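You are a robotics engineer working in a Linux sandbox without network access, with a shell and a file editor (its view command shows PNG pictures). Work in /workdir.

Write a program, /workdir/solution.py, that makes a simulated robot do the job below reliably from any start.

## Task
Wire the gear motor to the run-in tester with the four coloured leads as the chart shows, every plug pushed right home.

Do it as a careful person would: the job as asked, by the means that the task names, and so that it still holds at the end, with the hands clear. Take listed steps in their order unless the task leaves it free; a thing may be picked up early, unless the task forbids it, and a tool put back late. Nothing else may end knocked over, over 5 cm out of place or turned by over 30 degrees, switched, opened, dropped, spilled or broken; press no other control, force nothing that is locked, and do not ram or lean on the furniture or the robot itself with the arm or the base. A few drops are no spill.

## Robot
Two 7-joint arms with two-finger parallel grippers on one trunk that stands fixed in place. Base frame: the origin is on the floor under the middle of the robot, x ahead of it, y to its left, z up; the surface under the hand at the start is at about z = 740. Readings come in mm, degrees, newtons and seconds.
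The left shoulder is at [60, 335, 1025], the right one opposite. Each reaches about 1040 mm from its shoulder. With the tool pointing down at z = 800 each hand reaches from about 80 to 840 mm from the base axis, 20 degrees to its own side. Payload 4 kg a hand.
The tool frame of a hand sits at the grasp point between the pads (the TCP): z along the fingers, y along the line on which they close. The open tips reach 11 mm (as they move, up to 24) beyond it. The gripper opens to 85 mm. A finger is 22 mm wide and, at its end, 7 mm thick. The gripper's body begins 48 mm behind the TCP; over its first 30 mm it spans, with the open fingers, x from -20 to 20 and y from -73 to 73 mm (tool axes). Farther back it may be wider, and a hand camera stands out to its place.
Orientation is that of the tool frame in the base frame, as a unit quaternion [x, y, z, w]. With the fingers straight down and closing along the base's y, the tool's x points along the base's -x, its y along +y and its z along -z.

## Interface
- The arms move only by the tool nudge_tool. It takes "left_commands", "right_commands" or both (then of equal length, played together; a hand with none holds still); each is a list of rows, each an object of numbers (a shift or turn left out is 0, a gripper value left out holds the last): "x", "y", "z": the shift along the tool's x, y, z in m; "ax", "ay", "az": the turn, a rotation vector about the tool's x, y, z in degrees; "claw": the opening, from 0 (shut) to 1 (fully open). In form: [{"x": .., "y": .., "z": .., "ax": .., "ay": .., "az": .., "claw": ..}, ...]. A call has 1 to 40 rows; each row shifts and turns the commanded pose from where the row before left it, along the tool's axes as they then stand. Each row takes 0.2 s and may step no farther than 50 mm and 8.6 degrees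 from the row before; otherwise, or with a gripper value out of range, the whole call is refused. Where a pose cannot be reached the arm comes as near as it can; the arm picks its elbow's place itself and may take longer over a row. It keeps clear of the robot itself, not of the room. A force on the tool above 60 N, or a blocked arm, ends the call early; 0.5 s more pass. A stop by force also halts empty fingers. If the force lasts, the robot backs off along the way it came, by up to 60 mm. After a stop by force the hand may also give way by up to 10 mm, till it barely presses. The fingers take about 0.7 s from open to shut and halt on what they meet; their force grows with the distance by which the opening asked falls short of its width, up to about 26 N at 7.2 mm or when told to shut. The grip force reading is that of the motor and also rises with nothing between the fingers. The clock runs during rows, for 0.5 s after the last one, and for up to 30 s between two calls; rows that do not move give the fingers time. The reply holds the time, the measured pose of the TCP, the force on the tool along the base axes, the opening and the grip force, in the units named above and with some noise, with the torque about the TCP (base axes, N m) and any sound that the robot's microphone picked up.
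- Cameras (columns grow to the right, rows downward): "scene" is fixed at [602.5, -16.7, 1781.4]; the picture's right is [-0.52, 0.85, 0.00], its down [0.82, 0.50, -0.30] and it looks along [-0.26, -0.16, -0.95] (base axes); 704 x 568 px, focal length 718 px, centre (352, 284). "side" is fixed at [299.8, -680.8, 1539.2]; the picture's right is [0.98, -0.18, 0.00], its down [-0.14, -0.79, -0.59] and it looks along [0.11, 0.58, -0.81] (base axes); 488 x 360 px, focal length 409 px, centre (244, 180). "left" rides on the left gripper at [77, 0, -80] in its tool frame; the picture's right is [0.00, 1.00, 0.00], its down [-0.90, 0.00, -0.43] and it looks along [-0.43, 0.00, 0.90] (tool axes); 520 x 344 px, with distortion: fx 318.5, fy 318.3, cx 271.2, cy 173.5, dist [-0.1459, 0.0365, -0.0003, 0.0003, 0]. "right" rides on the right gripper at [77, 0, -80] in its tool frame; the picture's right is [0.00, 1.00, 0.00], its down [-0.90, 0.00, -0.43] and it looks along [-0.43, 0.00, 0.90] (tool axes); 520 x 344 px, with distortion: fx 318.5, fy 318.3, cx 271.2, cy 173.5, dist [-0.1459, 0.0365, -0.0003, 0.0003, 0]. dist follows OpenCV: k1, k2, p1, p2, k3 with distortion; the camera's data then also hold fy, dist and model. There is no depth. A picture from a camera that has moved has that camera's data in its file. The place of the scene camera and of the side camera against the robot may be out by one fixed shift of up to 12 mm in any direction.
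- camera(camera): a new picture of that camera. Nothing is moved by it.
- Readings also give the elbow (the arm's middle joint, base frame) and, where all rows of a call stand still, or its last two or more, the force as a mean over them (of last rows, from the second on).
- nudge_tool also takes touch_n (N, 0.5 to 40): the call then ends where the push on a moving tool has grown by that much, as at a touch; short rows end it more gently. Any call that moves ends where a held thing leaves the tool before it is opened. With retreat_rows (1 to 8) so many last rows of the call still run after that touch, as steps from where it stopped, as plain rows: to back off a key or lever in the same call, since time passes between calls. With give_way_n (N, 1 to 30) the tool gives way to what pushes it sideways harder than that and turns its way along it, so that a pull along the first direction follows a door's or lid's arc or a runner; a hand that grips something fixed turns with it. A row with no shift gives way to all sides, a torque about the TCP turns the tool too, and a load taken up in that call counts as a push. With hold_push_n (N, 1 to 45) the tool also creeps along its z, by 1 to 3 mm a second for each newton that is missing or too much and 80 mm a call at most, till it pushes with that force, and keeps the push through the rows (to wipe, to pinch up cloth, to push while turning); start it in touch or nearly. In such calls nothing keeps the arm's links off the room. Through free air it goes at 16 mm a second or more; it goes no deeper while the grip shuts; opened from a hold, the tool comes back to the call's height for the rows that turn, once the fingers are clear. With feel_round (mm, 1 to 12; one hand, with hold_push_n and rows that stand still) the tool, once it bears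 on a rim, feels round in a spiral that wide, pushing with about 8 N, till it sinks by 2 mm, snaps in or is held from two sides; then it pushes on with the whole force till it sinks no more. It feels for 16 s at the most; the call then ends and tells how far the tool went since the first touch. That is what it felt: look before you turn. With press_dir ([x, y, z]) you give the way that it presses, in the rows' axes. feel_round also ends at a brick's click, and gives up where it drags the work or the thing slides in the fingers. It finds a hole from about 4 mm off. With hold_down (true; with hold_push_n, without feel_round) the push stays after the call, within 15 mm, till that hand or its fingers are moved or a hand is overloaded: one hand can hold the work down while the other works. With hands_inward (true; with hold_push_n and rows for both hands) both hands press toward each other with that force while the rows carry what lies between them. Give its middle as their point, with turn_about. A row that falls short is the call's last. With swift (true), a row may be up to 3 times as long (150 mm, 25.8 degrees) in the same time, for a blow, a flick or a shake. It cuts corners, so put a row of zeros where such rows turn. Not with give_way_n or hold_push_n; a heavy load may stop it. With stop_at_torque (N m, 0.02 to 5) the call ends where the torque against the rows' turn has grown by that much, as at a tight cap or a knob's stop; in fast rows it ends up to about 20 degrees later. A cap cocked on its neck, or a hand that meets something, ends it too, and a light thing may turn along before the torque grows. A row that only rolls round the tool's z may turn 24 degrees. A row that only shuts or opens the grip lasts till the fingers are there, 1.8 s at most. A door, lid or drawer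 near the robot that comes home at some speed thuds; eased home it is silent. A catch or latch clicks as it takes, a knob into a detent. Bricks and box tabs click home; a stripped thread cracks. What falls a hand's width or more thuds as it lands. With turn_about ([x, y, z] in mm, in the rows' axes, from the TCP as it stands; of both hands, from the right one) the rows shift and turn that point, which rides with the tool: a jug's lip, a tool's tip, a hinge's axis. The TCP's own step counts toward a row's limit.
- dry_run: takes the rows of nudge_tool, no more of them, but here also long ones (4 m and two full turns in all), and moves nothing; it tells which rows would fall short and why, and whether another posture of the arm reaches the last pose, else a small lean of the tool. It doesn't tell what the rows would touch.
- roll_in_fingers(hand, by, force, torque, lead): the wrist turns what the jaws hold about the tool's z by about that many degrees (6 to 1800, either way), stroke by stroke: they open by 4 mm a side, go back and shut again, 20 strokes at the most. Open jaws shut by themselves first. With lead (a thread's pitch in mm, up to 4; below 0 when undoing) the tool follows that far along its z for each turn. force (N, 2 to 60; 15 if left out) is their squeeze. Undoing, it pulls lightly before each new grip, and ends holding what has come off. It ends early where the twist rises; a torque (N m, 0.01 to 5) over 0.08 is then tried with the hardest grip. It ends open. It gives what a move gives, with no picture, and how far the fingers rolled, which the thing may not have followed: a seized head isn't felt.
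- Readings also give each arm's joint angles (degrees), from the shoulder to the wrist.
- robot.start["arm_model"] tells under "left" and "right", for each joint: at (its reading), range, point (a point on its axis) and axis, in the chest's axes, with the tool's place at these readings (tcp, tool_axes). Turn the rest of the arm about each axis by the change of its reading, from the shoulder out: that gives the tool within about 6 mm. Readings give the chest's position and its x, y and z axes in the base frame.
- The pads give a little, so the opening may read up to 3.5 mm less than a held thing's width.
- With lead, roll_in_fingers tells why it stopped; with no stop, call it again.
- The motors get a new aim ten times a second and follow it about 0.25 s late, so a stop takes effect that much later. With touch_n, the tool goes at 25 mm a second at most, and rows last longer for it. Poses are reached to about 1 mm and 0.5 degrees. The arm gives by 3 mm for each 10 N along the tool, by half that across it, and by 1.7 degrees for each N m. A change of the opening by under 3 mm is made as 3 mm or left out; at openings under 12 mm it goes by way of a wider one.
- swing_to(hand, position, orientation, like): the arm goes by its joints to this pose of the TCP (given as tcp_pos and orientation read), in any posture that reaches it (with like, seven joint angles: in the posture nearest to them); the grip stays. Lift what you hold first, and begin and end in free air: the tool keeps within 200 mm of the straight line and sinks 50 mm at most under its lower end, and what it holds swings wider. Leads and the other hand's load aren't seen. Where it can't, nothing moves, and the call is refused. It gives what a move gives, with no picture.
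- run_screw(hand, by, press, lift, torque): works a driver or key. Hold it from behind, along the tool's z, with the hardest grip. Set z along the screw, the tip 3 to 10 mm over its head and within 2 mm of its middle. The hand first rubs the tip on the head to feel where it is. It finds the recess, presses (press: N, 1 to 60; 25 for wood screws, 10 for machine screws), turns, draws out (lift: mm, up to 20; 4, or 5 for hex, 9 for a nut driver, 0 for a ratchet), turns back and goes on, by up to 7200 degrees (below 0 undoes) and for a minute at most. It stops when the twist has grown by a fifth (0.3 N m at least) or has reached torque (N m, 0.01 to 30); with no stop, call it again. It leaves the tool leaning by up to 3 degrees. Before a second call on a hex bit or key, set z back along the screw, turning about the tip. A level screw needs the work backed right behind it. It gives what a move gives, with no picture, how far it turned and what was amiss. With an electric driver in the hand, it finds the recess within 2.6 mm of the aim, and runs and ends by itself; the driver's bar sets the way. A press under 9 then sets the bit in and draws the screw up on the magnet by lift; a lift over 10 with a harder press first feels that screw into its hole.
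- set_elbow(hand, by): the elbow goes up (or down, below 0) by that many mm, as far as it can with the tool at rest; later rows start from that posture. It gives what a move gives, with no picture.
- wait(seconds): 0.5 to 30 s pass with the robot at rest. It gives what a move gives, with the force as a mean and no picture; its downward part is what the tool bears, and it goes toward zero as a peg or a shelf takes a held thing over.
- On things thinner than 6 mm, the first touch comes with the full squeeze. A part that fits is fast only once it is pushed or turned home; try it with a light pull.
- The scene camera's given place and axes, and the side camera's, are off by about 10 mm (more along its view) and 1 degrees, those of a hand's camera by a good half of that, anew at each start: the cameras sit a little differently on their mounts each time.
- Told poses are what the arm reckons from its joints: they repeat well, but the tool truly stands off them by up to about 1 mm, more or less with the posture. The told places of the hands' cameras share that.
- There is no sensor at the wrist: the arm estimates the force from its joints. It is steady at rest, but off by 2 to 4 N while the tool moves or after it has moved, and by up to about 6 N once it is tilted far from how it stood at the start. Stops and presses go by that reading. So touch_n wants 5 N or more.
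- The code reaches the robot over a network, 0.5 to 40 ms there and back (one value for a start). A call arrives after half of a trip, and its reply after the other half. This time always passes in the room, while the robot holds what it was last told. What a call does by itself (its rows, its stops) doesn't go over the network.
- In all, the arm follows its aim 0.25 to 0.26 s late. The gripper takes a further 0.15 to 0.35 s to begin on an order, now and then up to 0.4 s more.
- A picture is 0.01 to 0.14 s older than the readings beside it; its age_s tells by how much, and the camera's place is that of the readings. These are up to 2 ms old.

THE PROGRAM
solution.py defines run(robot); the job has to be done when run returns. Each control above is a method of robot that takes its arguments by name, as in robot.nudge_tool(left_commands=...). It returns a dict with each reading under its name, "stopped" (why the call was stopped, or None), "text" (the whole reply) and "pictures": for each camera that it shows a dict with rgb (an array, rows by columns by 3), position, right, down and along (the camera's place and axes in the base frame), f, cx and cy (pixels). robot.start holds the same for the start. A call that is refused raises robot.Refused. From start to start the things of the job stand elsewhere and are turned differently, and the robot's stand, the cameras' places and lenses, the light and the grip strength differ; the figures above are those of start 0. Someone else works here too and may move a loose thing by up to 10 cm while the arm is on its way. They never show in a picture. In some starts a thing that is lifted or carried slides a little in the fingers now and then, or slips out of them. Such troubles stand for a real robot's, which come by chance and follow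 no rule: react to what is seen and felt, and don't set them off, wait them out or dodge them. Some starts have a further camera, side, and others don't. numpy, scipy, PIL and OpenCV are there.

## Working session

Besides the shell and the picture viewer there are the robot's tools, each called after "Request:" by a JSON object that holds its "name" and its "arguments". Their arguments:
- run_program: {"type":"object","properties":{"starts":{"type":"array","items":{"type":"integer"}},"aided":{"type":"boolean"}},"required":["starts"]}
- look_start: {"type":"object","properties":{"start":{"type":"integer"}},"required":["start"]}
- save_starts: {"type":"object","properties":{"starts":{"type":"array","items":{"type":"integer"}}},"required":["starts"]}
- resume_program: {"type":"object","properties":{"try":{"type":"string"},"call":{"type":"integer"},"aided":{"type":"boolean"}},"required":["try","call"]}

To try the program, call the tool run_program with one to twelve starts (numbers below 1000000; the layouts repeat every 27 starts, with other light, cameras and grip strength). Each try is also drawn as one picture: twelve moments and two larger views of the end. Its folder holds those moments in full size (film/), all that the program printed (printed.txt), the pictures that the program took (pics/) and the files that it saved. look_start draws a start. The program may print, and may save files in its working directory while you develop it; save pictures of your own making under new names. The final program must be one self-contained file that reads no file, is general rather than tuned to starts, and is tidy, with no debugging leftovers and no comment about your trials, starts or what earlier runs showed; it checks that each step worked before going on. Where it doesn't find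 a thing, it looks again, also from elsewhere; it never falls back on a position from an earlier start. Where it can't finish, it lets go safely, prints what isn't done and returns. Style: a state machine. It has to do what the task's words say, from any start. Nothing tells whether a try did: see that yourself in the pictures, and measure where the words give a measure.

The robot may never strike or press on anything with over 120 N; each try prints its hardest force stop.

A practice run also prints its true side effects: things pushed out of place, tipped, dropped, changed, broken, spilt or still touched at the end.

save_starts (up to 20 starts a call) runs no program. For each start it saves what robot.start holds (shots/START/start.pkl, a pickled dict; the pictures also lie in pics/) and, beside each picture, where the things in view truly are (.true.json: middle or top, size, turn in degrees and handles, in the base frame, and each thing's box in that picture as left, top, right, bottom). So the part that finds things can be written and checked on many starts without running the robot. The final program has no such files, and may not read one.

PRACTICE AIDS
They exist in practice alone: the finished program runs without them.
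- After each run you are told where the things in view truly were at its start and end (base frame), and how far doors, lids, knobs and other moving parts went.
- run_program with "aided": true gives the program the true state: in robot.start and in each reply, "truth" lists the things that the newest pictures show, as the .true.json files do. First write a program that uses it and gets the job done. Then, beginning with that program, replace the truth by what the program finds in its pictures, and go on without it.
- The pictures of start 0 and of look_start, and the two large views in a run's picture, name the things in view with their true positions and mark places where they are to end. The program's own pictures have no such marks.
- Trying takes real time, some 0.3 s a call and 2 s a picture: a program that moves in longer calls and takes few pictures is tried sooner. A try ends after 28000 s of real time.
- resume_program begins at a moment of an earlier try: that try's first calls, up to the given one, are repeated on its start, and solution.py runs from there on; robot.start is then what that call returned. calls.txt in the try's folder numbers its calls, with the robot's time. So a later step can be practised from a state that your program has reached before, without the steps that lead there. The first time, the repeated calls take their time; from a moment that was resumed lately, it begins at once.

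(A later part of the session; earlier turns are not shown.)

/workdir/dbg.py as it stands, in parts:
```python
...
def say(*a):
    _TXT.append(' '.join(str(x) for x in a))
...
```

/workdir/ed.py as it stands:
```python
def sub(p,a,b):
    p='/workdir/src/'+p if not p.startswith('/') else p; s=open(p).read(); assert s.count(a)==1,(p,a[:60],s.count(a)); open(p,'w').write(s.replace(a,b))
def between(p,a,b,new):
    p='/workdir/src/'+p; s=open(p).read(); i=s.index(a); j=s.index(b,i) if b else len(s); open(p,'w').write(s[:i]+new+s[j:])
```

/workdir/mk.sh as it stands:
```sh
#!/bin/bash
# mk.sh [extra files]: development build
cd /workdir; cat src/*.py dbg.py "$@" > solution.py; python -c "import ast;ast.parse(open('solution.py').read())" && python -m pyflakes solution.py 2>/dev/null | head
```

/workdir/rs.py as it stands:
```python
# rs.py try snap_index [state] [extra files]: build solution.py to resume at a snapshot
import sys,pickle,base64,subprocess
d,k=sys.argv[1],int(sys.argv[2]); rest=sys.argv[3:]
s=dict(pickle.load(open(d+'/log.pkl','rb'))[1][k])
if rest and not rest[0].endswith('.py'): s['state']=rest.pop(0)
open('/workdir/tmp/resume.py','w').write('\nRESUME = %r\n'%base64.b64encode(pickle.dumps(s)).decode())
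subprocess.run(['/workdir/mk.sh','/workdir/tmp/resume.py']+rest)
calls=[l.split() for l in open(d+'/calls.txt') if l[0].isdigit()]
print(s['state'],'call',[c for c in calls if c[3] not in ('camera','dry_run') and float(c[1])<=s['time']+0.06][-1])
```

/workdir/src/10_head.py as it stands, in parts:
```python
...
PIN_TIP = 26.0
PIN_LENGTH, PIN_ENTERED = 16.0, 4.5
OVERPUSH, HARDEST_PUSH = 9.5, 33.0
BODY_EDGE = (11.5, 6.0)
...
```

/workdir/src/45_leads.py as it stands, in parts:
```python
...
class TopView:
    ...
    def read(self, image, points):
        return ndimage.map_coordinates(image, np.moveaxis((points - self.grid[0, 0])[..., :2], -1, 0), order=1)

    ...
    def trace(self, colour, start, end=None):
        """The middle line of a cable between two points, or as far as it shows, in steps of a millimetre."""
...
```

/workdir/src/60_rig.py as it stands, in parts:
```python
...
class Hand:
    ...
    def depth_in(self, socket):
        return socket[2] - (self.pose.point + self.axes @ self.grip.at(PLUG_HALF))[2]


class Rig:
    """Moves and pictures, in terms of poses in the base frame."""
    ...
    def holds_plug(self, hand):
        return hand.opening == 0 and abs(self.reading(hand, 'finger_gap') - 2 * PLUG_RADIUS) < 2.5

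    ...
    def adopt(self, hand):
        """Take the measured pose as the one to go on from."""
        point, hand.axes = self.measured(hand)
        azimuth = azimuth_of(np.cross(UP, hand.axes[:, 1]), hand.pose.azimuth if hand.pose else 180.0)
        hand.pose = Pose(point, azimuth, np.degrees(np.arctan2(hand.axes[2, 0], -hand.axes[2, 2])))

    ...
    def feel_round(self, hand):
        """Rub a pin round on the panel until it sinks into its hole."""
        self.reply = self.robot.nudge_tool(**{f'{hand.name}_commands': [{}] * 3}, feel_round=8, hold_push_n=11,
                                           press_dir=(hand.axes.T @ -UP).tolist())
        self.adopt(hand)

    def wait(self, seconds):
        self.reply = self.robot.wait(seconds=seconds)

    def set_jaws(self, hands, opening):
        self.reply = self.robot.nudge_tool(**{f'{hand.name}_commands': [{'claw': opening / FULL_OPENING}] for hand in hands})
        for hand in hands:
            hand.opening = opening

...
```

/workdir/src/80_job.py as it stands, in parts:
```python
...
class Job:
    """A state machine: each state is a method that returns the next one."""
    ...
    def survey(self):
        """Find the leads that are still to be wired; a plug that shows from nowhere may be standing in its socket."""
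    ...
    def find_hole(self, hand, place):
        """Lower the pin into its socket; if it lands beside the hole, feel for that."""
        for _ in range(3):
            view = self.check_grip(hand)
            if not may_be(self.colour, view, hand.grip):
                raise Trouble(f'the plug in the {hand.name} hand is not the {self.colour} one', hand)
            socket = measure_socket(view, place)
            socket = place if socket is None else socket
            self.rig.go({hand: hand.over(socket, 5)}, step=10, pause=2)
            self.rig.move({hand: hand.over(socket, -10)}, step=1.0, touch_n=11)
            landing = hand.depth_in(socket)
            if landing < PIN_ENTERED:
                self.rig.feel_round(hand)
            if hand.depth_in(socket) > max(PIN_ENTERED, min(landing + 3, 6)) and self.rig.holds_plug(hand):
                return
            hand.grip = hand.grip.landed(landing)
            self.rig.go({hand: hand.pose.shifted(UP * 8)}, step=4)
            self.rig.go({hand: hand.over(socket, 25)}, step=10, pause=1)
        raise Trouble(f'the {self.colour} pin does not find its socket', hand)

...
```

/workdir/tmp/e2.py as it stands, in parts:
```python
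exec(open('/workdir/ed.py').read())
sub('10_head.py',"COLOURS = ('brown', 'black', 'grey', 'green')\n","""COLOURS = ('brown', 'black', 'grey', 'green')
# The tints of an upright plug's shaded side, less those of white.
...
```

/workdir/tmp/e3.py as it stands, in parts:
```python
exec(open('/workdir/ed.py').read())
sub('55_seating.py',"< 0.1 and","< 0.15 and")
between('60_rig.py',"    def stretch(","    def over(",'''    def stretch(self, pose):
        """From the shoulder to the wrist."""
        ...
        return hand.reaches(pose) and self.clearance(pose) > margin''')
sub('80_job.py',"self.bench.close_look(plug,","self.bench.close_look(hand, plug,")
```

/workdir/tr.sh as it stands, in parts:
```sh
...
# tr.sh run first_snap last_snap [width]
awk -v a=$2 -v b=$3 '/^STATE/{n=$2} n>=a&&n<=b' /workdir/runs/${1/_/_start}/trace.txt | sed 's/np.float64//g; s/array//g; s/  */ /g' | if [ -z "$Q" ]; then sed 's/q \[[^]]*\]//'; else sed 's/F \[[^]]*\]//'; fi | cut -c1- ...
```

```bash
cd /workdir && for r in 030_start119 030_start108; do grep -B9 -A12 -m1 "feel_round" runs/$r/trace.txt | sed 's/np.float64//g; s/array//g; s/  */ /g; s/q \[[^]]*\]//' | cut -c1-420; echo; done; grep -c depth_in runs/026_start100/trace.txt; grep -A14 -m1 "STATE.*find_holes" runs/026_start100/trace.txt | sed 's/np.float64//g; s/array//g; s/  */ /g; s/q \[[^]]*\]//' | cut -c1-200
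```

```text
 depth_in 5.7
 mv r 129.8 [ 572.2 -156. 917.6] 180 -35 err 4.8 0.2  F [1.9 1.8 1.3] g 14.0 
 mv r 131.1 [ 577.1 -156. 937.3] 180 -35 err 1.7 0.5  F [-2. 0.3 0.3] g 14.0 
 pic 26 r
 measure_grip (([11.9, -0.2, 42.8]), (55.3))
 socket [0.2 0.2 0. ]
 mv r 132.8 [ 577.2 -155.8 917.4] 180 -35 err 0.6 0.3  F [-2. 0. 1.2] g 14.0 
 mv r 135.6 [ 577.2 -155.9 902.4] 180 -35 err 12.5 0.4  F [-2.2 0.4 1.7] g 14.0 stopped in row 11 (right hand): touch's li !!! 
 depth_in -2.6
 feel_round (144.0, Pose(point=([ 569.2, -154.8, 903. ]), azimuth=(178.5887022577881), tilt=(-36.003405112657504)), 'stopped in row 3 (right hand): it sank and bears again, or is held from two sides; the commanded pose is now the measured one', ['the right tool went since the first touch: [-7.6, 1.2, -11.5]', 'stopped in row 3 (right hand): it sank and bears again, or is held from two sides; the commanded pose is now
 depth_in 9.1
STATE 9 push_home 144.0 grey
 depth_in 6.2
 mv l 146.9 [560.9 107.2 831.8] 180 -35 err 9.0 1.0  F [-8.5 4.3 24.2] g 14.0 HEARD snap
 depth_in 16.2
 mv l 148.1 [560.5 107. 848.6] 180 -36 err 7.7 0.5  F [-6. 1.9 12.4] g 14.0 
 depth_in 9.1
 mv r 150.8 [ 569.2 -154.8 886.6] 179 -36 err 10.9 0.9  F [-7. -3.6 18.7] g 14.0 !!! HEARD snap
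 depth_in 14.4
 mv r 152.1 [ 569.7 -155.2 907.4] 178 -37 err 9.7 0.6  F [-0.6 -2.5 4.6] g 14.0 
 set_jaws (24.0, [23.9, 23.9], '')
 mv l 155.0 [525.8 107.1 865.9] 180 -36 err 3.7 0.7  F [0.2 1.5 2.1] g 23.9 

 mv l 117.6 [462.1 132.6 881. ] 180 -35 err 1.3 0.2  F [ 0.5 -0.1 -0.4] g 14.0 
 mv r 117.6 [ 472.9 -167.9 939.3] 180 -35 err 1.0 0.2  F [-1.2 0.4 -1. ] g 14.0 
STATE 8 find_holes 117.6 brown
 pic 25 l
 measure_grip (([11. , 0.3, 46.3]), (55.1))
 socket [0.4 0. 0. ]
 mv l 119.0 [462.5 132.3 861.1] 180 -35 err 1.1 0.2  F [0.7 0.1 1.2] g 14.0 
 mv l 122.1 [462.5 132.3 846.1] 180 -35 err 9.9 0.1  F [-1.2 0.8 0.7] g 14.0 stopped in row 13 (left hand): touch's lin !!! 
 depth_in 0.2
 feel_round (125.3, Pose(point=([459.8, 132.6, 845.6]), azimuth=(179.78384546333768), tilt=(-36.3630866392254)), 'stopped in row 3 (left hand): it sank and bears again, or is held from two sides; the commanded pose is now the measured one', ['the left tool went since the first touch: [-2.0, -0.1, -10.3]', 'stopped in row 3 (left hand): it sank and bears again, or is held from two sides; the commanded pose is now the 
 depth_in 10.0
 pic 26 r
 measure_grip (([10.3, -0.3, 46.1]), (54.7))
 socket [0.3 0. 0. ]
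 mv r 126.7 [ 473.3 -167.8 919.3] 180 -35 err 0.7 0.1  F [-1.1 -0.2 -0.6] g 14.0 
 mv r 130.2 [ 473.3 -167.8 904.3] 180 -35 err 1.6 0.1  F [-3.3 1. 2.7] g 14.0 
 depth_in 8.5
 depth_in 8.5
STATE 9 push_home 130.2 brown
 depth_in 10.0
 mv l 132.7 [459.8 132.6 830.1] 180 -36 err 10.5 1.0  F [-4.8 3.9 21.3] g 14.0 !!! HEARD snap
 depth_in 14.7

0
```

```bash
cd /workdir && cat > tmp/t97.py <<'EOF'
import re,glob,sys
for d in sorted(sum((glob.glob('/workdir/runs/'+p) for p in sys.argv[1].split()),[])):
    try: T=open(d+'/trace.txt').read().split('\n')
    except FileNotFoundError: continue
    out=[];st=None;prev=''
    for l in T:
        if l.startswith('STATE'): st=l.split()[2]
        if st!='find_holes': continue
        m=re.match(r'\s+pic \d+ (\w)',l)
        if m: out.append(' '+m[1]+':')
        if 'feel_round' in l:
            m=re.search(r'first touch: \[([^\]]*)\]',l); out.append('F(%s)'%(m[1].replace(' ','') if m else '?'))
        if 'depth_in' in l and l!=prev: out.append('%.0f,'%float(l.split()[1]))
        prev=l
    print(d[-12:],''.join(out))
EOF
python tmp/t97.py '030_* 028_* 027_*'; ls runs/026_start100; head -c 600 runs/026_start100/trace.txt
```

```text
027_start118 
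/027_start84 
/027_start86 
/027_start89 
/027_start97 
028_start109  l:8, r:9, l:8, r:10, l:1,F(-1.4,0.1,-9.8)10, r:2,F(2.1,-0.6,-11.4)12,
028_start111  l:9, r:6, r:-3,F(-0.9,7.0,-1.4)-1, r:-0,F(-1.6,0.0,-10.2)10, l:9, r:9, l:8, r:9, l:9, r:6, r:-2,F(-7.1,0.9,-11.3)9,
028_start113 
028_start116  l:9, r:9, l:9, r:2,F(2.2,-1.5,-5.8)6, l:9, r:6, l:9, r:9, l:9, r:9,
028_start121  l:8, r:9, l:9, r:9, l:6, l:-3,F(-6.5,1.7,-10.5)7, r:9, l:1,F(-0.8,0.2,-5.8)11, r:1,F(1.9,0.1,-6.2)7, l:6, r:8,
028_start145  l:8, r:8, l:6, r:9, l:4,F(4.1,-0.4,-10.7)14, r:8, l:9, r:8,
/028_start83  l:8, r:9, l:9, r:9, l:8, r:9, l:8, r:9,
/028_start85  l:9, r:8, l:9, r:8, l:8, r:9, l:6, r:10,
030_start108  l:0,F(-2.0,-0.1,-10.3)10, r:8, l:6, l:-3,F(-6.5,1.5,-9.4)6, r:8, l:2,F(-0.8,0.0,-5.8)11, r:9, l:9, r:1,F(-0.8,-0.1,-5.9)11,
030_start109  l:9, r:6, l:8, r:9, l:9, r:6, l:8, r:8,
030_start113  l:9, r:9, l:6, r:1,F(-0.8,0.9,-8.9)10, l:8, r:9, l:9, r:10,
030_start115  l:9, r:6, r:-3,F(-7.4,0.8,-11.2)8, l:9, r:9, l:9, r:6, l:9, r:6, r:-3,F(-7.2,2.0,-11.3)8,
030_start117  l:9, r:2,F(3.1,2.1,-11.8)13, l:1,F(-1.4,0.0,-9.9)11, r:9, l:8, r:9, l:9, r:8,
030_start119  l:6, r:6, r:-3,F(-7.6,1.2,-11.5)9, l:6, l:-3,F(-6.8,1.1,-10.3)7, r:8, l:9, r:6, r:-2,F(-7.2,1.3,-10.4)8, l:9, r:8,
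030_start120  l:6, l:-2,F(-7.5,0.8,-9.7)7, r:9, l:8, r:9, l:9, r:9, l:9, r:9,
030_start124  l:8, r:6, l:8, r:8, l:8, r:6, l:9, r:10,
030_start125  l:0,F(-2.1,0.4,-10.5)10, r:9, l:1,F(-1.3,0.6,-10.2)10, r:8, l:0,F(-1.3,-0.1,-9.9)10, r:8, l:1,F(-1.3,0.1,-9.7)11, r:8,
030_start126  l:9, r:8, l:9, r:8, l:9, r:9, l:8, r:9,
030_start127  l:9, r:6, l:5, l:-2,F(-5.5,-0.2,-9.9)7, r:8, l:9, r:6, r:-2,F(-8.8,1.2,-10.0)7, l:9, r:9,
030_start129  l:9, r:9, l:8, r:8, l:8, r:6, r:-3,F(-6.5,0.5,-10.5)8, l:9, r:8,
calls.txt
film
film.png
log.pkl
pics
printed.txt
solution.py
trace.txt
STATE 0 turn_wrists 0.0 None
  mv l 2.8 [ 710.  380. 1250.] 192 -60 err 0.8 0.4 q [-38, 16, -52, 84, 54, 36, 131] F [-1.2  1.9 -0.3] g 85.0   
  mv r 2.8 [ 710. -280. 1250.] 192 -60 err 0.4 0.1 q [-50, 25, -75, 84, 44, 31, 156] F [ 0.6  0.8 -3.2] g 85.0   
  swing ('left', 12.8, [-32.0, 14.0, -43.0, 85.0, -131.0, -32.0, -46.0])
  swing ('right', 23.1, [-48.0, 22.0, -69.0, 84.0, -144.0, -28.0, -17.0])
STATE 1 find_units 23.1 None
  mv l 26.1 [ 452.4   95.  1069.8] 180 -5 err 1.9 0.2 q [-2, 26, -55, 80, -155, -82, -52] F [-0.5  0.8 -0.2] g 85.0   
  mv r 26.1 [ 452.4 -245.  1069.8] 180 -5 err 1.
```

```bash
cd /workdir && grep -h "feel_round" runs/0[23]*/trace.txt | grep -o "stopped in row[^']*'" | sed 's/row [0-9]*//; s/(left hand)//; s/(right hand)//' | sort | uniq -c | cut -c1-250; grep -h -B1 "depth_in [4-7]\." runs/030_*/trace.txt | grep -A1 "touch" | grep depth_in | awk '{print $2}' | sort -n | tr '\n' ' '; echo; grep -B3 -A3 "first touch: \[-0.9, 7.0" runs/028_start111/trace.txt | sed 's/np.float64//g; s/array//g; s/  */ /g; s/q \[[^]]*\]//' | cut -c1-500
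```

```text
    100 stopped in  : it sank and bears again, or is held from two sides; the commanded pose is now the measured one'
5.7 6.4 7.0 7.1 7.1 7.4 7.6 7.6 
 mv r 129.5 [ 477.6 -117. 918.6] 180 -35 err 0.7 0.2  F [-0.1 1.3 -0.2] g 14.1 
 mv r 131.8 [ 477.6 -117. 903.6] 180 -35 err 12.6 0.1  F [-1.7 2. 0.3] g 14.1 stopped in row 9 (right hand): touch's lin !!! 
 depth_in -2.6
 feel_round (148.9, Pose(point=([ 476.7, -109.9, 914.5]), azimuth=(178.0455115314395), tilt=(-35.02416418325083)), None, ['the right tool went since the first touch: [-0.9, 7.0, -1.4]'])
 depth_in -0.9
 mv r 149.8 [ 476.7 -109.9 922.5] 178 -35 err 3.6 0.6  F [-1.6 1.2 -0.7] g 14.1 
 mv r 151.2 [ 472.6 -116.4 941.2] 178 -35 err 0.8 0.2  F [-2.6 0.2 -2.1] g 14.1 
```

```bash
cd /workdir && cat > tmp/e4.py <<'EOF'
exec(open('/workdir/ed.py').read())
sub('10_head.py',"PIN_LENGTH, PIN_ENTERED = 16.0, 4.5\n","PIN_LENGTH, PIN_ENTERED, PIN_SURELY_ENTERED = 16.0, 4.5, 7.0\n")
sub('80_job.py','''            if landing < PIN_ENTERED:
                self.rig.feel_round(hand)
            if hand.depth_in(socket) > max(PIN_ENTERED, min(landing + 3, 6)) and self.rig.holds_plug(hand):
''','''            found = landing > PIN_SURELY_ENTERED or self.rig.feel_round(hand)
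            if found and hand.depth_in(socket) > PIN_ENTERED and self.rig.holds_plug(hand):
''')
sub('60_rig.py','''"""Rub a pin round on the panel until it sinks into its hole."""''','''"""Rub a pin round on the panel until it is in its hole; True if it is."""''')
sub('60_rig.py','''.tolist())
        self.adopt(hand)

    def wait''','''.tolist())
        self.adopt(hand)
        return 'it sank' in str(self.reply['stopped'])

    def wait''')
EOF
python tmp/e4.py; cat > tmp/stop.py <<'EOF'

Job.survey = lambda self: None
Job.survey.__name__ = 'survey'
EOF
grep -n "STATE" runs/030_start119/trace.txt | sed -n 8,20p | tr '\n' ' '; python rs.py runs/030_start119 8 tmp/stop.py
```

```text
89:STATE 7 carry 112.6 grey 94:STATE 8 find_holes 118.8 grey 119:STATE 9 push_home 144.0 grey 131:STATE 10 inspect 155.0 grey 138:STATE 11 survey 155.0 grey 152:STATE 12 g 166.4 grey 157:STATE 13 take_first 174.6 green 168:STATE 14 take_second 185.7 green 180:STATE 15 carry 199.3 green 185:STATE 16 find_holes 205.1 green 210:STATE 17 push_home 230.2 green 222:STATE 18 inspect 241.5 green 229:STATE 19 survey 241.5 green find_holes call ['102', '118.8', 's', 'nudge_tool']
```

Request:
{"name": "resume_program", "arguments": {"try": "runs/030_start119", "call": 102, "aided": true}}

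```text
start 119: the program ran to its end; ended at 150 s after 16 calls; force stops 0; side effects: none; picture: runs/031_start119/film.png
truly, at the start (base frame, mm): brown test lead middle [492.0, -103.0, 743.0]; brown test plug middle [461.0, 168.0, 747.0], turned 82.0 degrees; brown test plug middle [527.0, -374.0, 747.0], turned 102.0 degrees; black test lead middle [423.0, -59.0, 743.0]; black test plug middle [376.0, 210.0, 747.0], turned 72.0 degrees; black test plug middle [469.0, -328.0, 747.0], turned 109.0 degrees; grey test lead middle [531.0, 75.0, 743.0]; grey test plug middle [551.0, 347.0, 747.0], turned 83.0 degrees; grey test plug middle [513.0, -197.0, 747.0], turned 86.0 degrees; green test lead middle [410.0, -39.0, 744.0]; green test plug middle [413.0, 231.0, 747.0], turned -175.0 degrees; green test plug middle [398.0, -310.0, 747.0], turned -5.0 degrees
truly, at the end (base frame, mm): brown test lead middle [491.0, -103.0, 743.0]; brown test plug middle [461.0, 168.0, 747.0], turned 93.0 degrees; brown test plug middle [527.0, -374.0, 747.0], turned 102.0 degrees; black test lead middle [423.0, -59.0, 743.0]; black test plug middle [376.0, 210.0, 747.0], turned 72.0 degrees; black test plug middle [469.0, -328.0, 747.0], turned 109.0 degrees; grey test lead middle [665.0, -21.0, 923.0]; grey test plug middle [579.0, 106.0, 822.0], turned 0.0 degrees; grey test plug middle [591.0, -156.0, 880.0], turned -180.0 degrees; green test lead middle [410.0, -39.0, 744.0]; green test plug middle [413.0, 231.0, 747.0], turned -175.0 degrees; green test plug middle [398.0, -310.0, 747.0], turned -5.0 degrees; wiring chart middle [894.0, 96.0, 873.0], turned -92.0 degrees
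 | wired 1 t 149.8
```

```bash
cd /workdir && sed 's/np.float64//g; s/array//g; s/  */ /g; s/q \[[^]]*\]//' runs/031_start119/trace.txt | cut -c1-330 | head -40
```

```text
STATE 0 find_holes 118.8 grey
 pic 0 l
 measure_grip (([11.7, -0.2, 48.4]), (55.2))
 socket [0.5 0.8 0. ]
 mv l 120.2 [560.3 106.9 862.4] 180 -35 err 0.9 0.2  F [-0.8 2.2 4.5] g 14.0 
 mv l 123.8 [560.3 106.8 847.4] 180 -35 err 4.1 0.3  F [-3.2 1.4 10.5] g 14.0 
 depth_in 5.9
 feel_round (125.8, Pose(point=([560.9, 106.6, 846.4]), azimuth=(179.92257741948225), tilt=(-35.74649995715495)), 'stopped in row 3 (left hand): it sank and bears again, or is held from two sides; the commanded pose is now the measured one', ['the left tool went since the first touch: [-0.5, -0.4, -5.1]', 'stopped in row 3 (left
 depth_in 10.7
 pic 1 r
 measure_grip (([ 8.7, -0.3, 49.1]), (55.2))
 socket [-0.1 -0.1 0. ]
 mv r 127.2 [ 570.6 -156.1 920.7] 180 -35 err 0.7 0.1  F [-1.2 -1.5 0.7] g 14.0 
 mv r 130.8 [ 570.6 -156.1 905.7] 180 -35 err 3.9 0.7  F [ 0.1 -0.9 6.9] g 14.0 
 depth_in 6.1
 feel_round (139.7, Pose(point=([ 569.7, -156.3, 903.6]), azimuth=(180.21806155914527), tilt=(-35.746708315005826)), 'stopped in row 3 (right hand): it sank and bears again, or is held from two sides; the commanded pose is now the measured one', ['the right tool went since the first touch: [-2.4, -0.8, -5.7]', 'stopped in row 3 
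 depth_in 11.7
STATE 1 push_home 139.7 grey
 depth_in 10.7
 mv l 142.2 [560.9 106.6 831.6] 180 -36 err 9.3 0.7  F [-7. 2.9 19.8] g 14.0 HEARD snap
 depth_in 16.0
 mv l 143.4 [560.2 107. 849.2] 180 -36 err 8.1 0.5  F [-2.1 0.9 6.6] g 14.0 
 depth_in 11.7
 mv r 145.7 [ 569.7 -156.3 889.8] 180 -36 err 8.3 0.8  F [-5.1 -2.3 14.3] g 14.0 HEARD snap
 depth_in 17.0
 mv r 146.8 [ 569.9 -155.8 905.4] 180 -36 err 7.1 0.5  F [-1.3 -0.7 3.3] g 14.0 
 set_jaws (24.0, [23.9, 23.9], '')
 mv l 149.8 [525.5 107. 866.1] 180 -36 err 1.5 0.3  F [-0.1 1.2 1.7] g 23.9 
 mv r 149.8 [ 535.2 -156. 923.3] 180 -36 err 1.3 0.1  F [-1.8 -0.2 0.9] g 23.9 
STATE 2 inspect 149.8 grey
 pic 2 l
 pic 3 r
 bare_panel 0.0
 bare_pin 0.003
 bare_panel 0.0
 bare_pin 0.003
STATE 3 survey 149.8 grey
```

```bash
cd /workdir && cat > slip.py <<'EOF'
# slip.py state hands nth [opening] -> tmp/slip.py (dev hook that lets go of plugs in mid-air)
import sys
open('/workdir/tmp/slip.py','w').write('''
_S = dict(n=0, done=False); _mv0 = Rig.move
def _mvs(self, goals, *a, **k):
    ok = _mv0(self, goals, *a, **k)
    if _CUR['state'] == %r and not _S['done']:
        _S['n'] += 1
        if _S['n'] == %s:
            _S['done'] = True; hs = [h for h in self.hands if h.name[0] in %r]
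            self.set_jaws(hs, 45); self.wait(1.0); self.set_jaws(hs, 0); self.reply = dict(self.reply, stopped='SLIP'); say('SLIP')
            return False
    return ok
Rig.move = _mvs
''' % (sys.argv[1], sys.argv[3], sys.argv[2]))
EOF
grep "STATE" runs/030_start109/trace.txt | sed -n 20,28p | tr '\n' ' '; python slip.py draw_out r 4; python rs.py runs/030_start109 22 tmp/slip.py
```

```text
STATE 19 survey 214.4 brown STATE 20 g 227.6 brown STATE 21 take_first 233.8 grey STATE 22 draw_out 244.3 grey STATE 23 take_second 265.8 grey STATE 24 carry 279.9 grey STATE 25 find_holes 285.7 grey STATE 26 push_home 295.9 grey STATE 27 inspect 307.1 grey draw_out call ['204', '244.3', 's', 'nudge_tool']
```

Request:
{"name": "resume_program", "arguments": {"try": "runs/030_start109", "call": 204, "aided": true}}

```text
start 109: the program ran to its end; ended at 490 s after 181 calls; force stops 0; side effects: none; picture: runs/032_start109/film.png
truly, at the start (base frame, mm): brown test lead middle [364.0, 37.0, 743.0]; brown test plug middle [381.0, 309.0, 747.0], turned 1.0 degrees; brown test plug middle [347.0, -234.0, 747.0], turned 96.0 degrees; black test lead middle [378.0, -180.0, 743.0]; black test plug middle [386.0, 91.0, 747.0], turned 88.0 degrees; black test plug middle [367.0, -453.0, 747.0], turned 98.0 degrees; grey test lead middle [400.0, -91.0, 744.0]; grey test plug middle [429.0, 180.0, 747.0], turned 29.0 degrees; grey test plug middle [357.0, -359.0, 749.0], turned 174.0 degrees; green test lead middle [375.0, -191.0, 745.0]; green test plug middle [335.0, 74.0, 747.0], turned 36.0 degrees; green test plug middle [437.0, -454.0, 747.0], turned 123.0 degrees; wiring chart middle [726.0, -98.0, 873.0], turned -78.0 degrees
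truly, at the end (base frame, mm): brown test lead middle [560.0, -27.0, 913.0]; brown test plug middle [479.0, 132.0, 822.0], turned 0.0 degrees; brown test plug middle [491.0, -168.0, 880.0], turned 180.0 degrees; black test lead middle [542.0, -62.0, 930.0]; black test plug middle [479.0, 94.0, 822.0], turned 90.0 degrees; black test plug middle [491.0, -244.0, 880.0], turned 180.0 degrees; grey test lead middle [554.0, -85.0, 898.0]; grey test plug middle [491.0, -206.0, 880.0], turned 0.0 degrees; grey test plug middle [479.0, 56.0, 822.0], turned 90.0 degrees; green test lead middle [566.0, -129.0, 892.0]; green test plug middle [479.0, 18.0, 822.0], turned 0.0 degrees; green test plug middle [491.0, -282.0, 880.0], turned 169.0 degrees
Trouble: a move fell short (SLIP)
All four leads are wired as the chart shows.
draw_out:grey [262s] draw_out:black draw_out:grey | wired 4 t 490.2
```

```bash
cd /workdir && cat > tmp/rslip.py <<'EOF'

_S = dict(rng=None, left=2); _mv0 = Rig.move
def _mvs(self, goals, *a, **k):
    ok = _mv0(self, goals, *a, **k)
    if _S['rng'] is None: _S['rng'] = np.random.default_rng(int(abs(self.robot.start['left_tcp_pos'][0]) * 10))
    hs = [h for h in goals if self.holds_plug(h)]
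    p = {'carry': 0.14, 'find_holes': 0.04, 'take_second': 0.06, 'draw_out': 0.06, 'take_first': 0.04}.get(_CUR['state'], 0)
    if hs and _S['left'] and _S['rng'].random() < p:
        _S['left'] -= 1; hs = [hs[_S['rng'].integers(len(hs))]]
        self.set_jaws(hs, 45); self.wait(1.0); self.set_jaws(hs, 0); self.reply = dict(self.reply, stopped='SLIP ' + _CUR['state']); say('SLIP')
        return False
    return ok
Rig.move = _mvs
EOF
./mk.sh tmp/rslip.py; python -c "print([(s,s%27) for s in range(130,144)])"
```

```text
[(130, 22), (131, 23), (132, 24), (133, 25), (134, 26), (135, 0), (136, 1), (137, 2), (138, 3), (139, 4), (140, 5), (141, 6), (142, 7), (143, 8)]
```

Request:
{"name": "run_program", "arguments": {"starts": [130,131,132,133,134,135,136,137,138,139,141,143], "aided": true}}

```text
start 130: the program ran to its end; ended at 497 s after 391 calls; force stops 0; side effects: none; picture: runs/033_start130/film.png
truly, at the start (base frame, mm): brown test lead middle [453.0, 111.0, 743.0]; brown test plug middle [492.0, 379.0, 747.0], turned 38.0 degrees; brown test plug middle [408.0, -153.0, 747.0], turned 118.0 degrees; black test lead middle [324.0, 34.0, 743.0]; black test plug middle [318.0, 307.0, 747.0], turned 77.0 degrees; black test plug middle [330.0, -239.0, 747.0], turned 96.0 degrees; grey test lead middle [449.0, 0.0, 744.0]; grey test plug middle [442.0, 272.0, 747.0], turned 117.0 degrees; grey test plug middle [447.0, -271.0, 747.0], turned 47.0 degrees; green test lead middle [373.0, 37.0, 743.0]; green test plug middle [379.0, 309.0, 747.0], turned 74.0 degrees; green test plug middle [366.0, -236.0, 747.0], turned 94.0 degrees
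truly, at the end (base frame, mm): brown test lead middle [604.0, 88.0, 935.0]; brown test plug middle [529.0, 232.0, 822.0], turned -1.0 degrees; brown test plug middle [541.0, -68.0, 880.0], turned 180.0 degrees; black test lead middle [590.0, 32.0, 939.0]; black test plug middle [529.0, 194.0, 822.0], turned 0.0 degrees; black test plug middle [541.0, -144.0, 880.0], turned -180.0 degrees; grey test lead middle [619.0, 27.0, 885.0]; grey test plug middle [529.0, 156.0, 822.0], turned 0.0 degrees; grey test plug middle [541.0, -106.0, 880.0], turned -180.0 degrees; green test lead middle [563.0, -18.0, 893.0]; green test plug middle [529.0, 118.0, 822.0], turned 1.0 degrees; green test plug middle [541.0, -182.0, 880.0], turned 180.0 degrees
Trouble: a move fell short (SLIP take_second)
Trouble: a move fell short (SLIP carry)
All four leads are wired as the chart shows.
[200s] [233s] draw_out:grey | wired 4 t 497.0

start 131: the program ran to its end; ended at 845 s after 654 calls; force stops 2, the hardest at 66 N; side effects: none; picture: runs/033_start131/film.png
truly, at the start (base frame, mm): brown test lead middle [323.0, 17.0, 743.0]; brown test plug middle [348.0, 289.0, 747.0], turned 74.0 degrees; brown test plug middle [299.0, -255.0, 747.0], turned 90.0 degrees; black test lead middle [268.0, 0.0, 743.0]; black test plug middle [276.0, 273.0, 747.0], turned 74.0 degrees; black test plug middle [259.0, -273.0, 747.0], turned 93.0 degrees; grey test lead middle [417.0, -130.0, 743.0]; grey test plug middle [421.0, 143.0, 747.0], turned 83.0 degrees; grey test plug middle [413.0, -403.0, 747.0], turned 80.0 degrees; green test lead middle [358.0, -146.0, 743.0]; green test plug middle [363.0, 126.0, 747.0], turned 75.0 degrees; green test plug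 middle [374.0, -418.0, 747.0], turned 99.0 degrees; wiring chart middle [760.0, 14.0, 873.0], turned -93.0 degrees
truly, at the end (base frame, mm): brown test lead middle [497.0, -337.0, 828.0]; brown test plug middle [505.0, -547.0, 747.0], turned -3.0 degrees; brown test plug middle [491.0, -168.0, 882.0], turned -158.0 degrees; black test lead middle [408.0, -159.0, 758.0]; black test plug middle [412.0, 33.0, 748.0], turned -90.0 degrees; black test plug middle [331.0, -330.0, 753.0], turned 145.0 degrees; grey test lead middle [475.0, -108.0, 832.0]; grey test plug middle [479.0, 56.0, 822.0], turned -90.0 degrees; grey test plug middle [491.0, -206.0, 880.0], turned -180.0 degrees; green test lead middle [477.0, -144.0, 837.0]; green test plug middle [479.0, 18.0, 822.0], turned 0.0 degrees; green test plug middle [491.0, -282.0, 880.0], turned 169.0 degrees
Trouble: a move fell short (SLIP carry)
Trouble: the black plug is not where it lay
Trouble: a move fell short (SLIP draw_out)
Trouble: the grey plug is not where it lay
Trouble: the grey plug is not where it lay
Trouble: a move fell short (out of reach)
Trouble: the black plug does not lie free
Trouble: the black plug does not lie free
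Trouble: the black plug does not lie free
Trouble: the black plug does not lie free
Not done: these leads were not seen to be home at both ends: black.
[190s] draw_out:black [242s] draw_out:black [280s] [321s] [378s] draw_out:grey [437s] pull_free:black draw_out:black [653s] [672s] draw_out:black [715s] pull_free:black draw_out:black [813s] | wired 3 t 845.3

start 132: the program ran to its end; ended at 935 s after 772 calls; force stops 0; side effects: none; picture: runs/033_start132/film.png
truly, at the start (base frame, mm): brown test lead middle [506.0, -44.0, 743.0]; brown test plug middle [486.0, 223.0, 747.0], turned 68.0 degrees; brown test plug middle [512.0, -310.0, 747.0], turned 79.0 degrees; black test lead middle [428.0, 140.0, 743.0]; black test plug middle [459.0, 411.0, 747.0], turned 68.0 degrees; black test plug middle [398.0, -132.0, 747.0], turned 89.0 degrees; grey test lead middle [504.0, 42.0, 744.0]; grey test plug middle [517.0, 314.0, 747.0], turned 49.0 degrees; grey test plug middle [488.0, -230.0, 747.0], turned 128.0 degrees; green test lead middle [453.0, 50.0, 743.0]; green test plug middle [476.0, 322.0, 747.0], turned 70.0 degrees; green test plug middle [429.0, -222.0, 747.0], turned 90.0 degrees
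truly, at the end (base frame, mm): brown test lead middle [661.0, 88.0, 914.0]; brown test plug middle [579.0, 232.0, 822.0], turned 0.0 degrees; brown test plug middle [591.0, -68.0, 880.0], turned 180.0 degrees; black test lead middle [656.0, 27.0, 898.0]; black test plug middle [579.0, 194.0, 822.0], turned 1.0 degrees; black test plug middle [591.0, -144.0, 880.0], turned -180.0 degrees; grey test lead middle [669.0, 30.0, 909.0]; grey test plug middle [579.0, 156.0, 822.0], turned 1.0 degrees; grey test plug middle [591.0, -106.0, 880.0], turned 180.0 degrees; green test lead middle [623.0, 1.0, 905.0]; green test plug middle [579.0, 118.0, 822.0], turned 89.0 degrees; green test plug middle [591.0, -182.0, 880.0], turned -180.0 degrees
Trouble: the left hand has no proper hold of the green plug
Trouble: the green plug is not where it lay
Trouble: a move fell short (SLIP find_holes)
Trouble: a green plug is out of its socket
All four leads are wired as the chart shows.
[218s] draw_out:green [269s] draw_out:green [331s] take_again:green [395s] shift_plug:green pull_free:grey draw_out:grey pull_free:brown draw_out:brown shift_plug:green shift_plug:green pull_free:green draw_out:green | wired 4 t 935.3

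start 133: the program ran to its end; ended at 520 s after 410 calls; force stops 0; side effects: none; picture: runs/033_start133/film.png
truly, at the start (base frame, mm): brown test lead middle [402.0, -102.0, 743.0]; brown test plug middle [385.0, 170.0, 747.0], turned 78.0 degrees; brown test plug middle [420.0, -375.0, 747.0], turned 99.0 degrees; black test lead middle [280.0, -37.0, 743.0]; black test plug middle [275.0, 235.0, 747.0], turned 77.0 degrees; black test plug middle [286.0, -310.0, 747.0], turned 96.0 degrees; grey test lead middle [340.0, 93.0, 743.0]; grey test plug middle [280.0, 359.0, 747.0], turned 80.0 degrees; grey test plug middle [393.0, -174.0, 747.0], turned 94.0 degrees; green test lead middle [334.0, 7.0, 744.0]; green test plug middle [322.0, 276.0, 747.0], turned 160.0 degrees; green test plug middle [342.0, -265.0, 747.0], turned 92.0 degrees; wiring chart middle [753.0, 63.0, 873.0], turned -88.0 degrees
truly, at the end (base frame, mm): brown test lead middle [560.0, 22.0, 891.0]; brown test plug middle [479.0, 182.0, 822.0], turned 0.0 degrees; brown test plug middle [491.0, -118.0, 880.0], turned 89.0 degrees; black test lead middle [546.0, -9.0, 918.0]; black test plug middle [479.0, 144.0, 822.0], turned 91.0 degrees; black test plug middle [491.0, -194.0, 880.0], turned -180.0 degrees; grey test lead middle [561.0, -21.0, 932.0]; grey test plug middle [479.0, 106.0, 822.0], turned 0.0 degrees; grey test plug middle [491.0, -156.0, 880.0], turned 180.0 degrees; green test lead middle [518.0, -48.0, 909.0]; green test plug middle [479.0, 68.0, 822.0], turned 1.0 degrees; green test plug middle [491.0, -232.0, 880.0], turned -180.0 degrees
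Trouble: a move fell short (SLIP find_holes)
Trouble: a move fell short (SLIP carry)
All four leads are wired as the chart shows.
[136s] draw_out:brown [267s] draw_out:black | wired 4 t 520.4

start 134: the program ran to its end; ended at 423 s after 352 calls; force stops 0; side effects: none; picture: runs/033_start134/film.png
truly, at the start (base frame, mm): brown test lead middle [368.0, -84.0, 743.0]; brown test plug middle [365.0, 189.0, 747.0], turned 76.0 degrees; brown test plug middle [371.0, -357.0, 747.0], turned 96.0 degrees; black test lead middle [278.0, -31.0, 743.0]; black test plug middle [272.0, 242.0, 747.0], turned 77.0 degrees; black test plug middle [283.0, -304.0, 747.0], turned 96.0 degrees; grey test lead middle [409.0, -60.0, 743.0]; grey test plug middle [414.0, 213.0, 747.0], turned 82.0 degrees; grey test plug middle [404.0, -333.0, 747.0], turned 80.0 degrees; green test lead middle [307.0, -127.0, 743.0]; green test plug middle [302.0, 146.0, 747.0], turned 77.0 degrees; green test plug middle [312.0, -400.0, 747.0], turned 96.0 degrees; wiring chart middle [774.0, -13.0, 873.0], turned -90.0 degrees
truly, at the end (base frame, mm): brown test lead middle [552.0, -25.0, 933.0]; brown test plug middle [479.0, 132.0, 822.0], turned 0.0 degrees; brown test plug middle [491.0, -168.0, 880.0], turned 180.0 degrees; black test lead middle [537.0, -68.0, 944.0]; black test plug middle [479.0, 94.0, 822.0], turned 0.0 degrees; black test plug middle [491.0, -244.0, 880.0], turned -180.0 degrees; grey test lead middle [562.0, -58.0, 926.0]; grey test plug middle [479.0, 56.0, 822.0], turned -1.0 degrees; grey test plug middle [491.0, -206.0, 880.0], turned -179.0 degrees; green test lead middle [508.0, -117.0, 895.0]; green test plug middle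 [479.0, 18.0, 822.0], turned 1.0 degrees; green test plug middle [491.0, -282.0, 880.0], turned 170.0 degrees
Trouble: a move fell short (SLIP take_second)
All four leads are wired as the chart shows.
[189s] | wired 4 t 423.5

start 135: the program ran to its end; ended at 524 s after 410 calls; force stops 0; side effects: none; picture: runs/033_start135/film.png
truly, at the start (base frame, mm): brown test lead middle [365.0, -110.0, 743.0]; brown test plug middle [377.0, 160.0, 747.0], turned -37.0 degrees; brown test plug middle [375.0, -381.0, 747.0], turned 110.0 degrees; black test lead middle [283.0, -146.0, 743.0]; black test plug middle [276.0, 127.0, 747.0], turned 87.0 degrees; black test plug middle [293.0, -419.0, 747.0], turned 97.0 degrees; grey test lead middle [365.0, 56.0, 743.0]; grey test plug middle [308.0, 321.0, 747.0], turned 76.0 degrees; grey test plug middle [404.0, -209.0, 747.0], turned 27.0 degrees; green test lead middle [298.0, -63.0, 743.0]; green test plug middle [298.0, 210.0, 747.0], turned 80.0 degrees; green test plug middle [297.0, -336.0, 747.0], turned 94.0 degrees; wiring chart middle [741.0, -103.0, 873.0], turned -72.0 degrees
truly, at the end (base frame, mm): brown test lead middle [560.0, -26.0, 901.0]; brown test plug middle [479.0, 132.0, 822.0], turned 0.0 degrees; brown test plug middle [491.0, -168.0, 880.0], turned 90.0 degrees; black test lead middle [536.0, -69.0, 944.0]; black test plug middle [479.0, 94.0, 822.0], turned 0.0 degrees; black test plug middle [491.0, -244.0, 880.0], turned -180.0 degrees; grey test lead middle [565.0, -70.0, 925.0]; grey test plug middle [479.0, 56.0, 822.0], turned 0.0 degrees; grey test plug middle [491.0, -206.0, 880.0], turned -176.0 degrees; green test lead middle [509.0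, -118.0, 889.0]; green test plug middle [479.0, 18.0, 822.0], turned 0.0 degrees; green test plug middle [491.0, -282.0, 880.0], turned 170.0 degrees
Trouble: a move fell short (SLIP find_holes)
Trouble: a move fell short (SLIP take_first)
All four leads are wired as the chart shows.
[130s] draw_out:brown [242s] | wired 4 t 524.3

start 136: the program ran to its end; ended at 605 s after 463 calls; force stops 0; side effects: none; picture: runs/033_start136/film.png
truly, at the start (base frame, mm): brown test lead middle [364.0, 37.0, 743.0]; brown test plug middle [381.0, 309.0, 747.0], turned 1.0 degrees; brown test plug middle [347.0, -234.0, 747.0], turned 96.0 degrees; black test lead middle [378.0, -180.0, 743.0]; black test plug middle [386.0, 91.0, 747.0], turned 88.0 degrees; black test plug middle [367.0, -453.0, 747.0], turned 98.0 degrees; grey test lead middle [400.0, -91.0, 744.0]; grey test plug middle [429.0, 180.0, 747.0], turned 29.0 degrees; grey test plug middle [357.0, -359.0, 749.0], turned 174.0 degrees; green test lead middle [375.0, -191.0, 745.0]; green test plug middle [335.0, 73.0, 747.0], turned 36.0 degrees; green test plug middle [436.0, -454.0, 747.0], turned 123.0 degrees
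truly, at the end (base frame, mm): brown test lead middle [555.0, 0.0, 911.0]; brown test plug middle [479.0, 132.0, 822.0], turned 90.0 degrees; brown test plug middle [491.0, -168.0, 880.0], turned -180.0 degrees; black test lead middle [500.0, -72.0, 891.0]; black test plug middle [479.0, 94.0, 822.0], turned -1.0 degrees; black test plug middle [491.0, -244.0, 880.0], turned -180.0 degrees; grey test lead middle [562.0, -56.0, 916.0]; grey test plug middle [479.0, 56.0, 822.0], turned 90.0 degrees; grey test plug middle [491.0, -206.0, 880.0], turned 178.0 degrees; green test lead middle [514.0, -123.0, 889.0]; green test plug middle [479.0, 18.0, 822.0], turned 180.0 degrees; green test plug middle [491.0, -282.0, 880.0], turned 80.0 degrees
Trouble: a move fell short (SLIP draw_out)
Trouble: a move fell short (SLIP carry)
Trouble: the brown plug does not lie free
All four leads are wired as the chart shows.
draw_out:green [124s] [177s] draw_out:brown [222s] draw_out:brown draw_out:green draw_out:grey | wired 4 t 605.5

start 137: the program ran to its end; ended at 492 s after 379 calls; force stops 0; side effects: none; picture: runs/033_start137/film.png
truly, at the start (base frame, mm): brown test lead middle [404.0, -39.0, 743.0]; brown test plug middle [443.0, 231.0, 747.0], turned 53.0 degrees; brown test plug middle [366.0, -310.0, 747.0], turned -98.0 degrees; black test lead middle [331.0, -50.0, 743.0]; black test plug middle [372.0, 219.0, 747.0], turned 73.0 degrees; black test plug middle [289.0, -320.0, 747.0], turned 86.0 degrees; grey test lead middle [431.0, 37.0, 743.0]; grey test plug middle [468.0, 308.0, 747.0], turned 77.0 degrees; grey test plug middle [390.0, -234.0, 747.0], turned 76.0 degrees; green test lead middle [366.0, -176.0,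 743.0]; green test plug middle [344.0, 95.0, 747.0], turned 52.0 degrees; green test plug middle [390.0, -448.0, 747.0], turned 77.0 degrees; wiring chart middle [706.0, -84.0, 873.0], turned -89.0 degrees
truly, at the end (base frame, mm): brown test lead middle [562.0, -16.0, 911.0]; brown test plug middle [479.0, 132.0, 822.0], turned 1.0 degrees; brown test plug middle [491.0, -168.0, 880.0], turned -179.0 degrees; black test lead middle [533.0, -67.0, 947.0]; black test plug middle [479.0, 94.0, 822.0], turned 0.0 degrees; black test plug middle [491.0, -244.0, 880.0], turned 179.0 degrees; grey test lead middle [566.0, -71.0, 917.0]; grey test plug middle [479.0, 56.0, 822.0], turned 0.0 degrees; grey test plug middle [491.0, -206.0, 880.0], turned 180.0 degrees; green test lead middle [507.0, -121.0, 898.0]; green test plug middle [479.0, 18.0, 822.0], turned 1.0 degrees; green test plug middle [491.0, -282.0, 880.0], turned 170.0 degrees
Trouble: a move fell short (SLIP carry)
All four leads are wired as the chart shows.
draw_out:brown [220s] draw_out:brown | wired 4 t 491.5

start 138: the program ran to its end; ended at 475 s after 381 calls; force stops 0; side effects: none; picture: runs/033_start138/film.png
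truly, at the start (base frame, mm): brown test lead middle [366.0, 42.0, 743.0]; brown test plug middle [365.0, 314.0, 747.0], turned 75.0 degrees; brown test plug middle [366.0, -232.0, 747.0], turned 95.0 degrees; black test lead middle [347.0, -135.0, 743.0]; black test plug middle [345.0, 138.0, 747.0], turned 75.0 degrees; black test plug middle [349.0, -408.0, 747.0], turned 96.0 degrees; grey test lead middle [408.0, 12.0, 745.0]; grey test plug middle [411.0, 284.0, 747.0], turned 71.0 degrees; grey test plug middle [399.0, -259.0, 747.0], turned -65.0 degrees; green test lead middle [411.0, -62.0, 743.0]; green test plug middle [434.0, 207.0, 747.0], turned 84.0 degrees; green test plug middle [380.0, -332.0, 747.0], turned 68.0 degrees; wiring chart middle [753.0, -105.0, 873.0], turned -82.0 degrees
truly, at the end (base frame, mm): brown test lead middle [557.0, 37.0, 926.0]; brown test plug middle [479.0, 182.0, 822.0], turned 0.0 degrees; brown test plug middle [491.0, -118.0, 880.0], turned -180.0 degrees; black test lead middle [545.0, -17.0, 934.0]; black test plug middle [479.0, 144.0, 822.0], turned 0.0 degrees; black test plug middle [491.0, -194.0, 880.0], turned -180.0 degrees; grey test lead middle [557.0, -19.0, 941.0]; grey test plug middle [479.0, 106.0, 822.0], turned -1.0 degrees; grey test plug middle [491.0, -156.0, 880.0], turned -179.0 degrees; green test lead middle [521.0, -52.0, 906.0]; green test plug middle [479.0, 68.0, 822.0], turned 91.0 degrees; green test plug middle [491.0, -232.0, 880.0], turned -179.0 degrees
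Trouble: a move fell short (SLIP take_first)
All four leads are wired as the chart shows.
[180s] draw_out:green | wired 4 t 475.0

start 139: the program ran to its end; ended at 579 s after 443 calls; force stops 0; side effects: none; picture: runs/033_start139/film.png
truly, at the start (base frame, mm): brown test lead middle [375.0, 15.0, 744.0]; brown test plug middle [371.0, 283.0, 747.0], turned 83.0 degrees; brown test plug middle [297.0, -237.0, 747.0], turned 46.0 degrees; black test lead middle [369.0, -193.0, 743.0]; black test plug middle [401.0, 75.0, 747.0], turned 85.0 degrees; black test plug middle [311.0, -460.0, 747.0], turned 83.0 degrees; grey test lead middle [350.0, 44.0, 743.0]; grey test plug middle [285.0, 309.0, 747.0], turned 112.0 degrees; grey test plug middle [400.0, -223.0, 747.0], turned -43.0 degrees; green test lead middle [423.0, -123.0, 743.0]; green test plug middle [432.0, 150.0, 747.0], turned 75.0 degrees; green test plug middle [411.0, -396.0, 747.0], turned 93.0 degrees; wiring chart middle [738.0, -82.0, 873.0], turned -100.0 degrees
truly, at the end (base frame, mm): brown test lead middle [556.0, 0.0, 908.0]; brown test plug middle [479.0, 132.0, 822.0], turned 90.0 degrees; brown test plug middle [491.0, -168.0, 880.0], turned 180.0 degrees; black test lead middle [546.0, -69.0, 932.0]; black test plug middle [479.0, 94.0, 822.0], turned 1.0 degrees; black test plug middle [491.0, -244.0, 880.0], turned -180.0 degrees; grey test lead middle [566.0, -71.0, 920.0]; grey test plug middle [479.0, 56.0, 822.0], turned 0.0 degrees; grey test plug middle [491.0, -206.0, 880.0], turned -178.0 degrees; green test lead middle [519.0, -104.0, 897.0]; green test plug middle [479.0, 18.0, 822.0], turned 90.0 degrees; green test plug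 middle [491.0, -282.0, 880.0], turned 171.0 degrees
Trouble: a move fell short (SLIP carry)
Trouble: a move fell short (SLIP take_second)
All four leads are wired as the chart shows.
[117s] draw_out:brown [174s] draw_out:brown draw_out:green take_again:green | wired 4 t 579.1

start 141: the program ran to its end; ended at 575 s after 460 calls; force stops 0; side effects: none; picture: runs/033_start141/film.png
truly, at the start (base frame, mm): brown test lead middle [320.0, -94.0, 743.0]; brown test plug middle [315.0, 179.0, 747.0], turned 77.0 degrees; brown test plug middle [325.0, -367.0, 747.0], turned 96.0 degrees; black test lead middle [228.0, -48.0, 743.0]; black test plug middle [218.0, 225.0, 747.0], turned 78.0 degrees; black test plug middle [239.0, -321.0, 747.0], turned 97.0 degrees; grey test lead middle [373.0, -84.0, 743.0]; grey test plug middle [389.0, 189.0, 747.0], turned 80.0 degrees; grey test plug middle [357.0, -356.0, 747.0], turned 78.0 degrees; green test lead middle [271.0, -92.0, 743.0]; green test plug middle [254.0, 181.0, 747.0], turned 79.0 degrees; green test plug middle [288.0, -364.0, 747.0], turned 98.0 degrees; wiring chart middle [677.0, -160.0, 873.0], turned -76.0 degrees
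truly, at the end (base frame, mm): brown test lead middle [507.0, -16.0, 888.0]; brown test plug middle [429.0, 132.0, 822.0], turned 5.0 degrees; brown test plug middle [441.0, -168.0, 880.0], turned -180.0 degrees; black test lead middle [505.0, -71.0, 887.0]; black test plug middle [429.0, 94.0, 822.0], turned 0.0 degrees; black test plug middle [441.0, -244.0, 880.0], turned 159.0 degrees; grey test lead middle [513.0, -72.0, 904.0]; grey test plug middle [441.0, -206.0, 880.0], turned -100.0 degrees; grey test plug middle [429.0, 56.0, 822.0], turned -90.0 degrees; green test lead middle [456.0, -107.0, 928.0]; green test plug middle [429.0, 18.0, 822.0], turned 0.0 degrees; green test plug middle [441.0, -282.0, 880.0], turned 151.0 degrees; ear defenders middle [755.0, -525.0, 781.0], turned -110.0 degrees
Trouble: a move fell short (SLIP draw_out)
Trouble: a move fell short (SLIP draw_out)
Trouble: the grey plug does not go home
All four leads are wired as the chart shows.
draw_out:grey [318s] draw_out:grey [367s] pull_free:grey draw_out:grey [485s] | wired 4 t 575.1

start 143: the program ran to its end; ended at 596 s after 469 calls; force stops 0; side effects: none; picture: runs/033_start143/film.png
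truly, at the start (base frame, mm): brown test lead middle [399.0, -148.0, 744.0]; brown test plug middle [376.0, 120.0, 747.0], turned 73.0 degrees; brown test plug middle [448.0, -416.0, 747.0], turned 61.0 degrees; black test lead middle [319.0, -50.0, 743.0]; black test plug middle [357.0, 221.0, 747.0], turned 68.0 degrees; black test plug middle [281.0, -320.0, 747.0], turned 87.0 degrees; grey test lead middle [408.0, -27.0, 744.0]; grey test plug middle [430.0, 243.0, 747.0], turned -180.0 degrees; grey test plug middle [403.0, -297.0, 747.0], turned -38.0 degrees; green test lead middle [393.0, -146.0, 743.0]; green test plug middle [448.0, 118.0, 747.0], turned 116.0 degrees; green test plug middle [335.0, -412.0, 747.0], turned 17.0 degrees; wiring chart middle [744.0, 53.0, 873.0], turned -90.0 degrees; marker pen middle [805.0, 345.0, 749.0], turned -65.0 degrees
truly, at the end (base frame, mm): brown test lead middle [558.0, -9.0, 925.0]; brown test plug middle [479.0, 132.0, 822.0], turned -1.0 degrees; brown test plug middle [491.0, -168.0, 880.0], turned -180.0 degrees; black test lead middle [559.0, -74.0, 904.0]; black test plug middle [479.0, 94.0, 822.0], turned 0.0 degrees; black test plug middle [491.0, -244.0, 880.0], turned 180.0 degrees; grey test lead middle [556.0, -75.0, 910.0]; grey test plug middle [479.0, 56.0, 822.0], turned -1.0 degrees; grey test plug middle [491.0, -206.0, 880.0], turned -180.0 degrees; green test lead middle [499.0, -128.0, 923.0]; green test plug middle [491.0, -282.0, 880.0], turned 175.0 degrees; green test plug middle [479.0, 18.0, 822.0], turned -91.0 degrees
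Trouble: a move fell short (SLIP draw_out)
Trouble: a move fell short (SLIP draw_out)
All four leads are wired as the chart shows.
pull_free:green draw_out:green [189s] draw_out:green [238s] shift_plug:green draw_out:brown pull_free:green draw_out:green | wired 4 t 596.4
```

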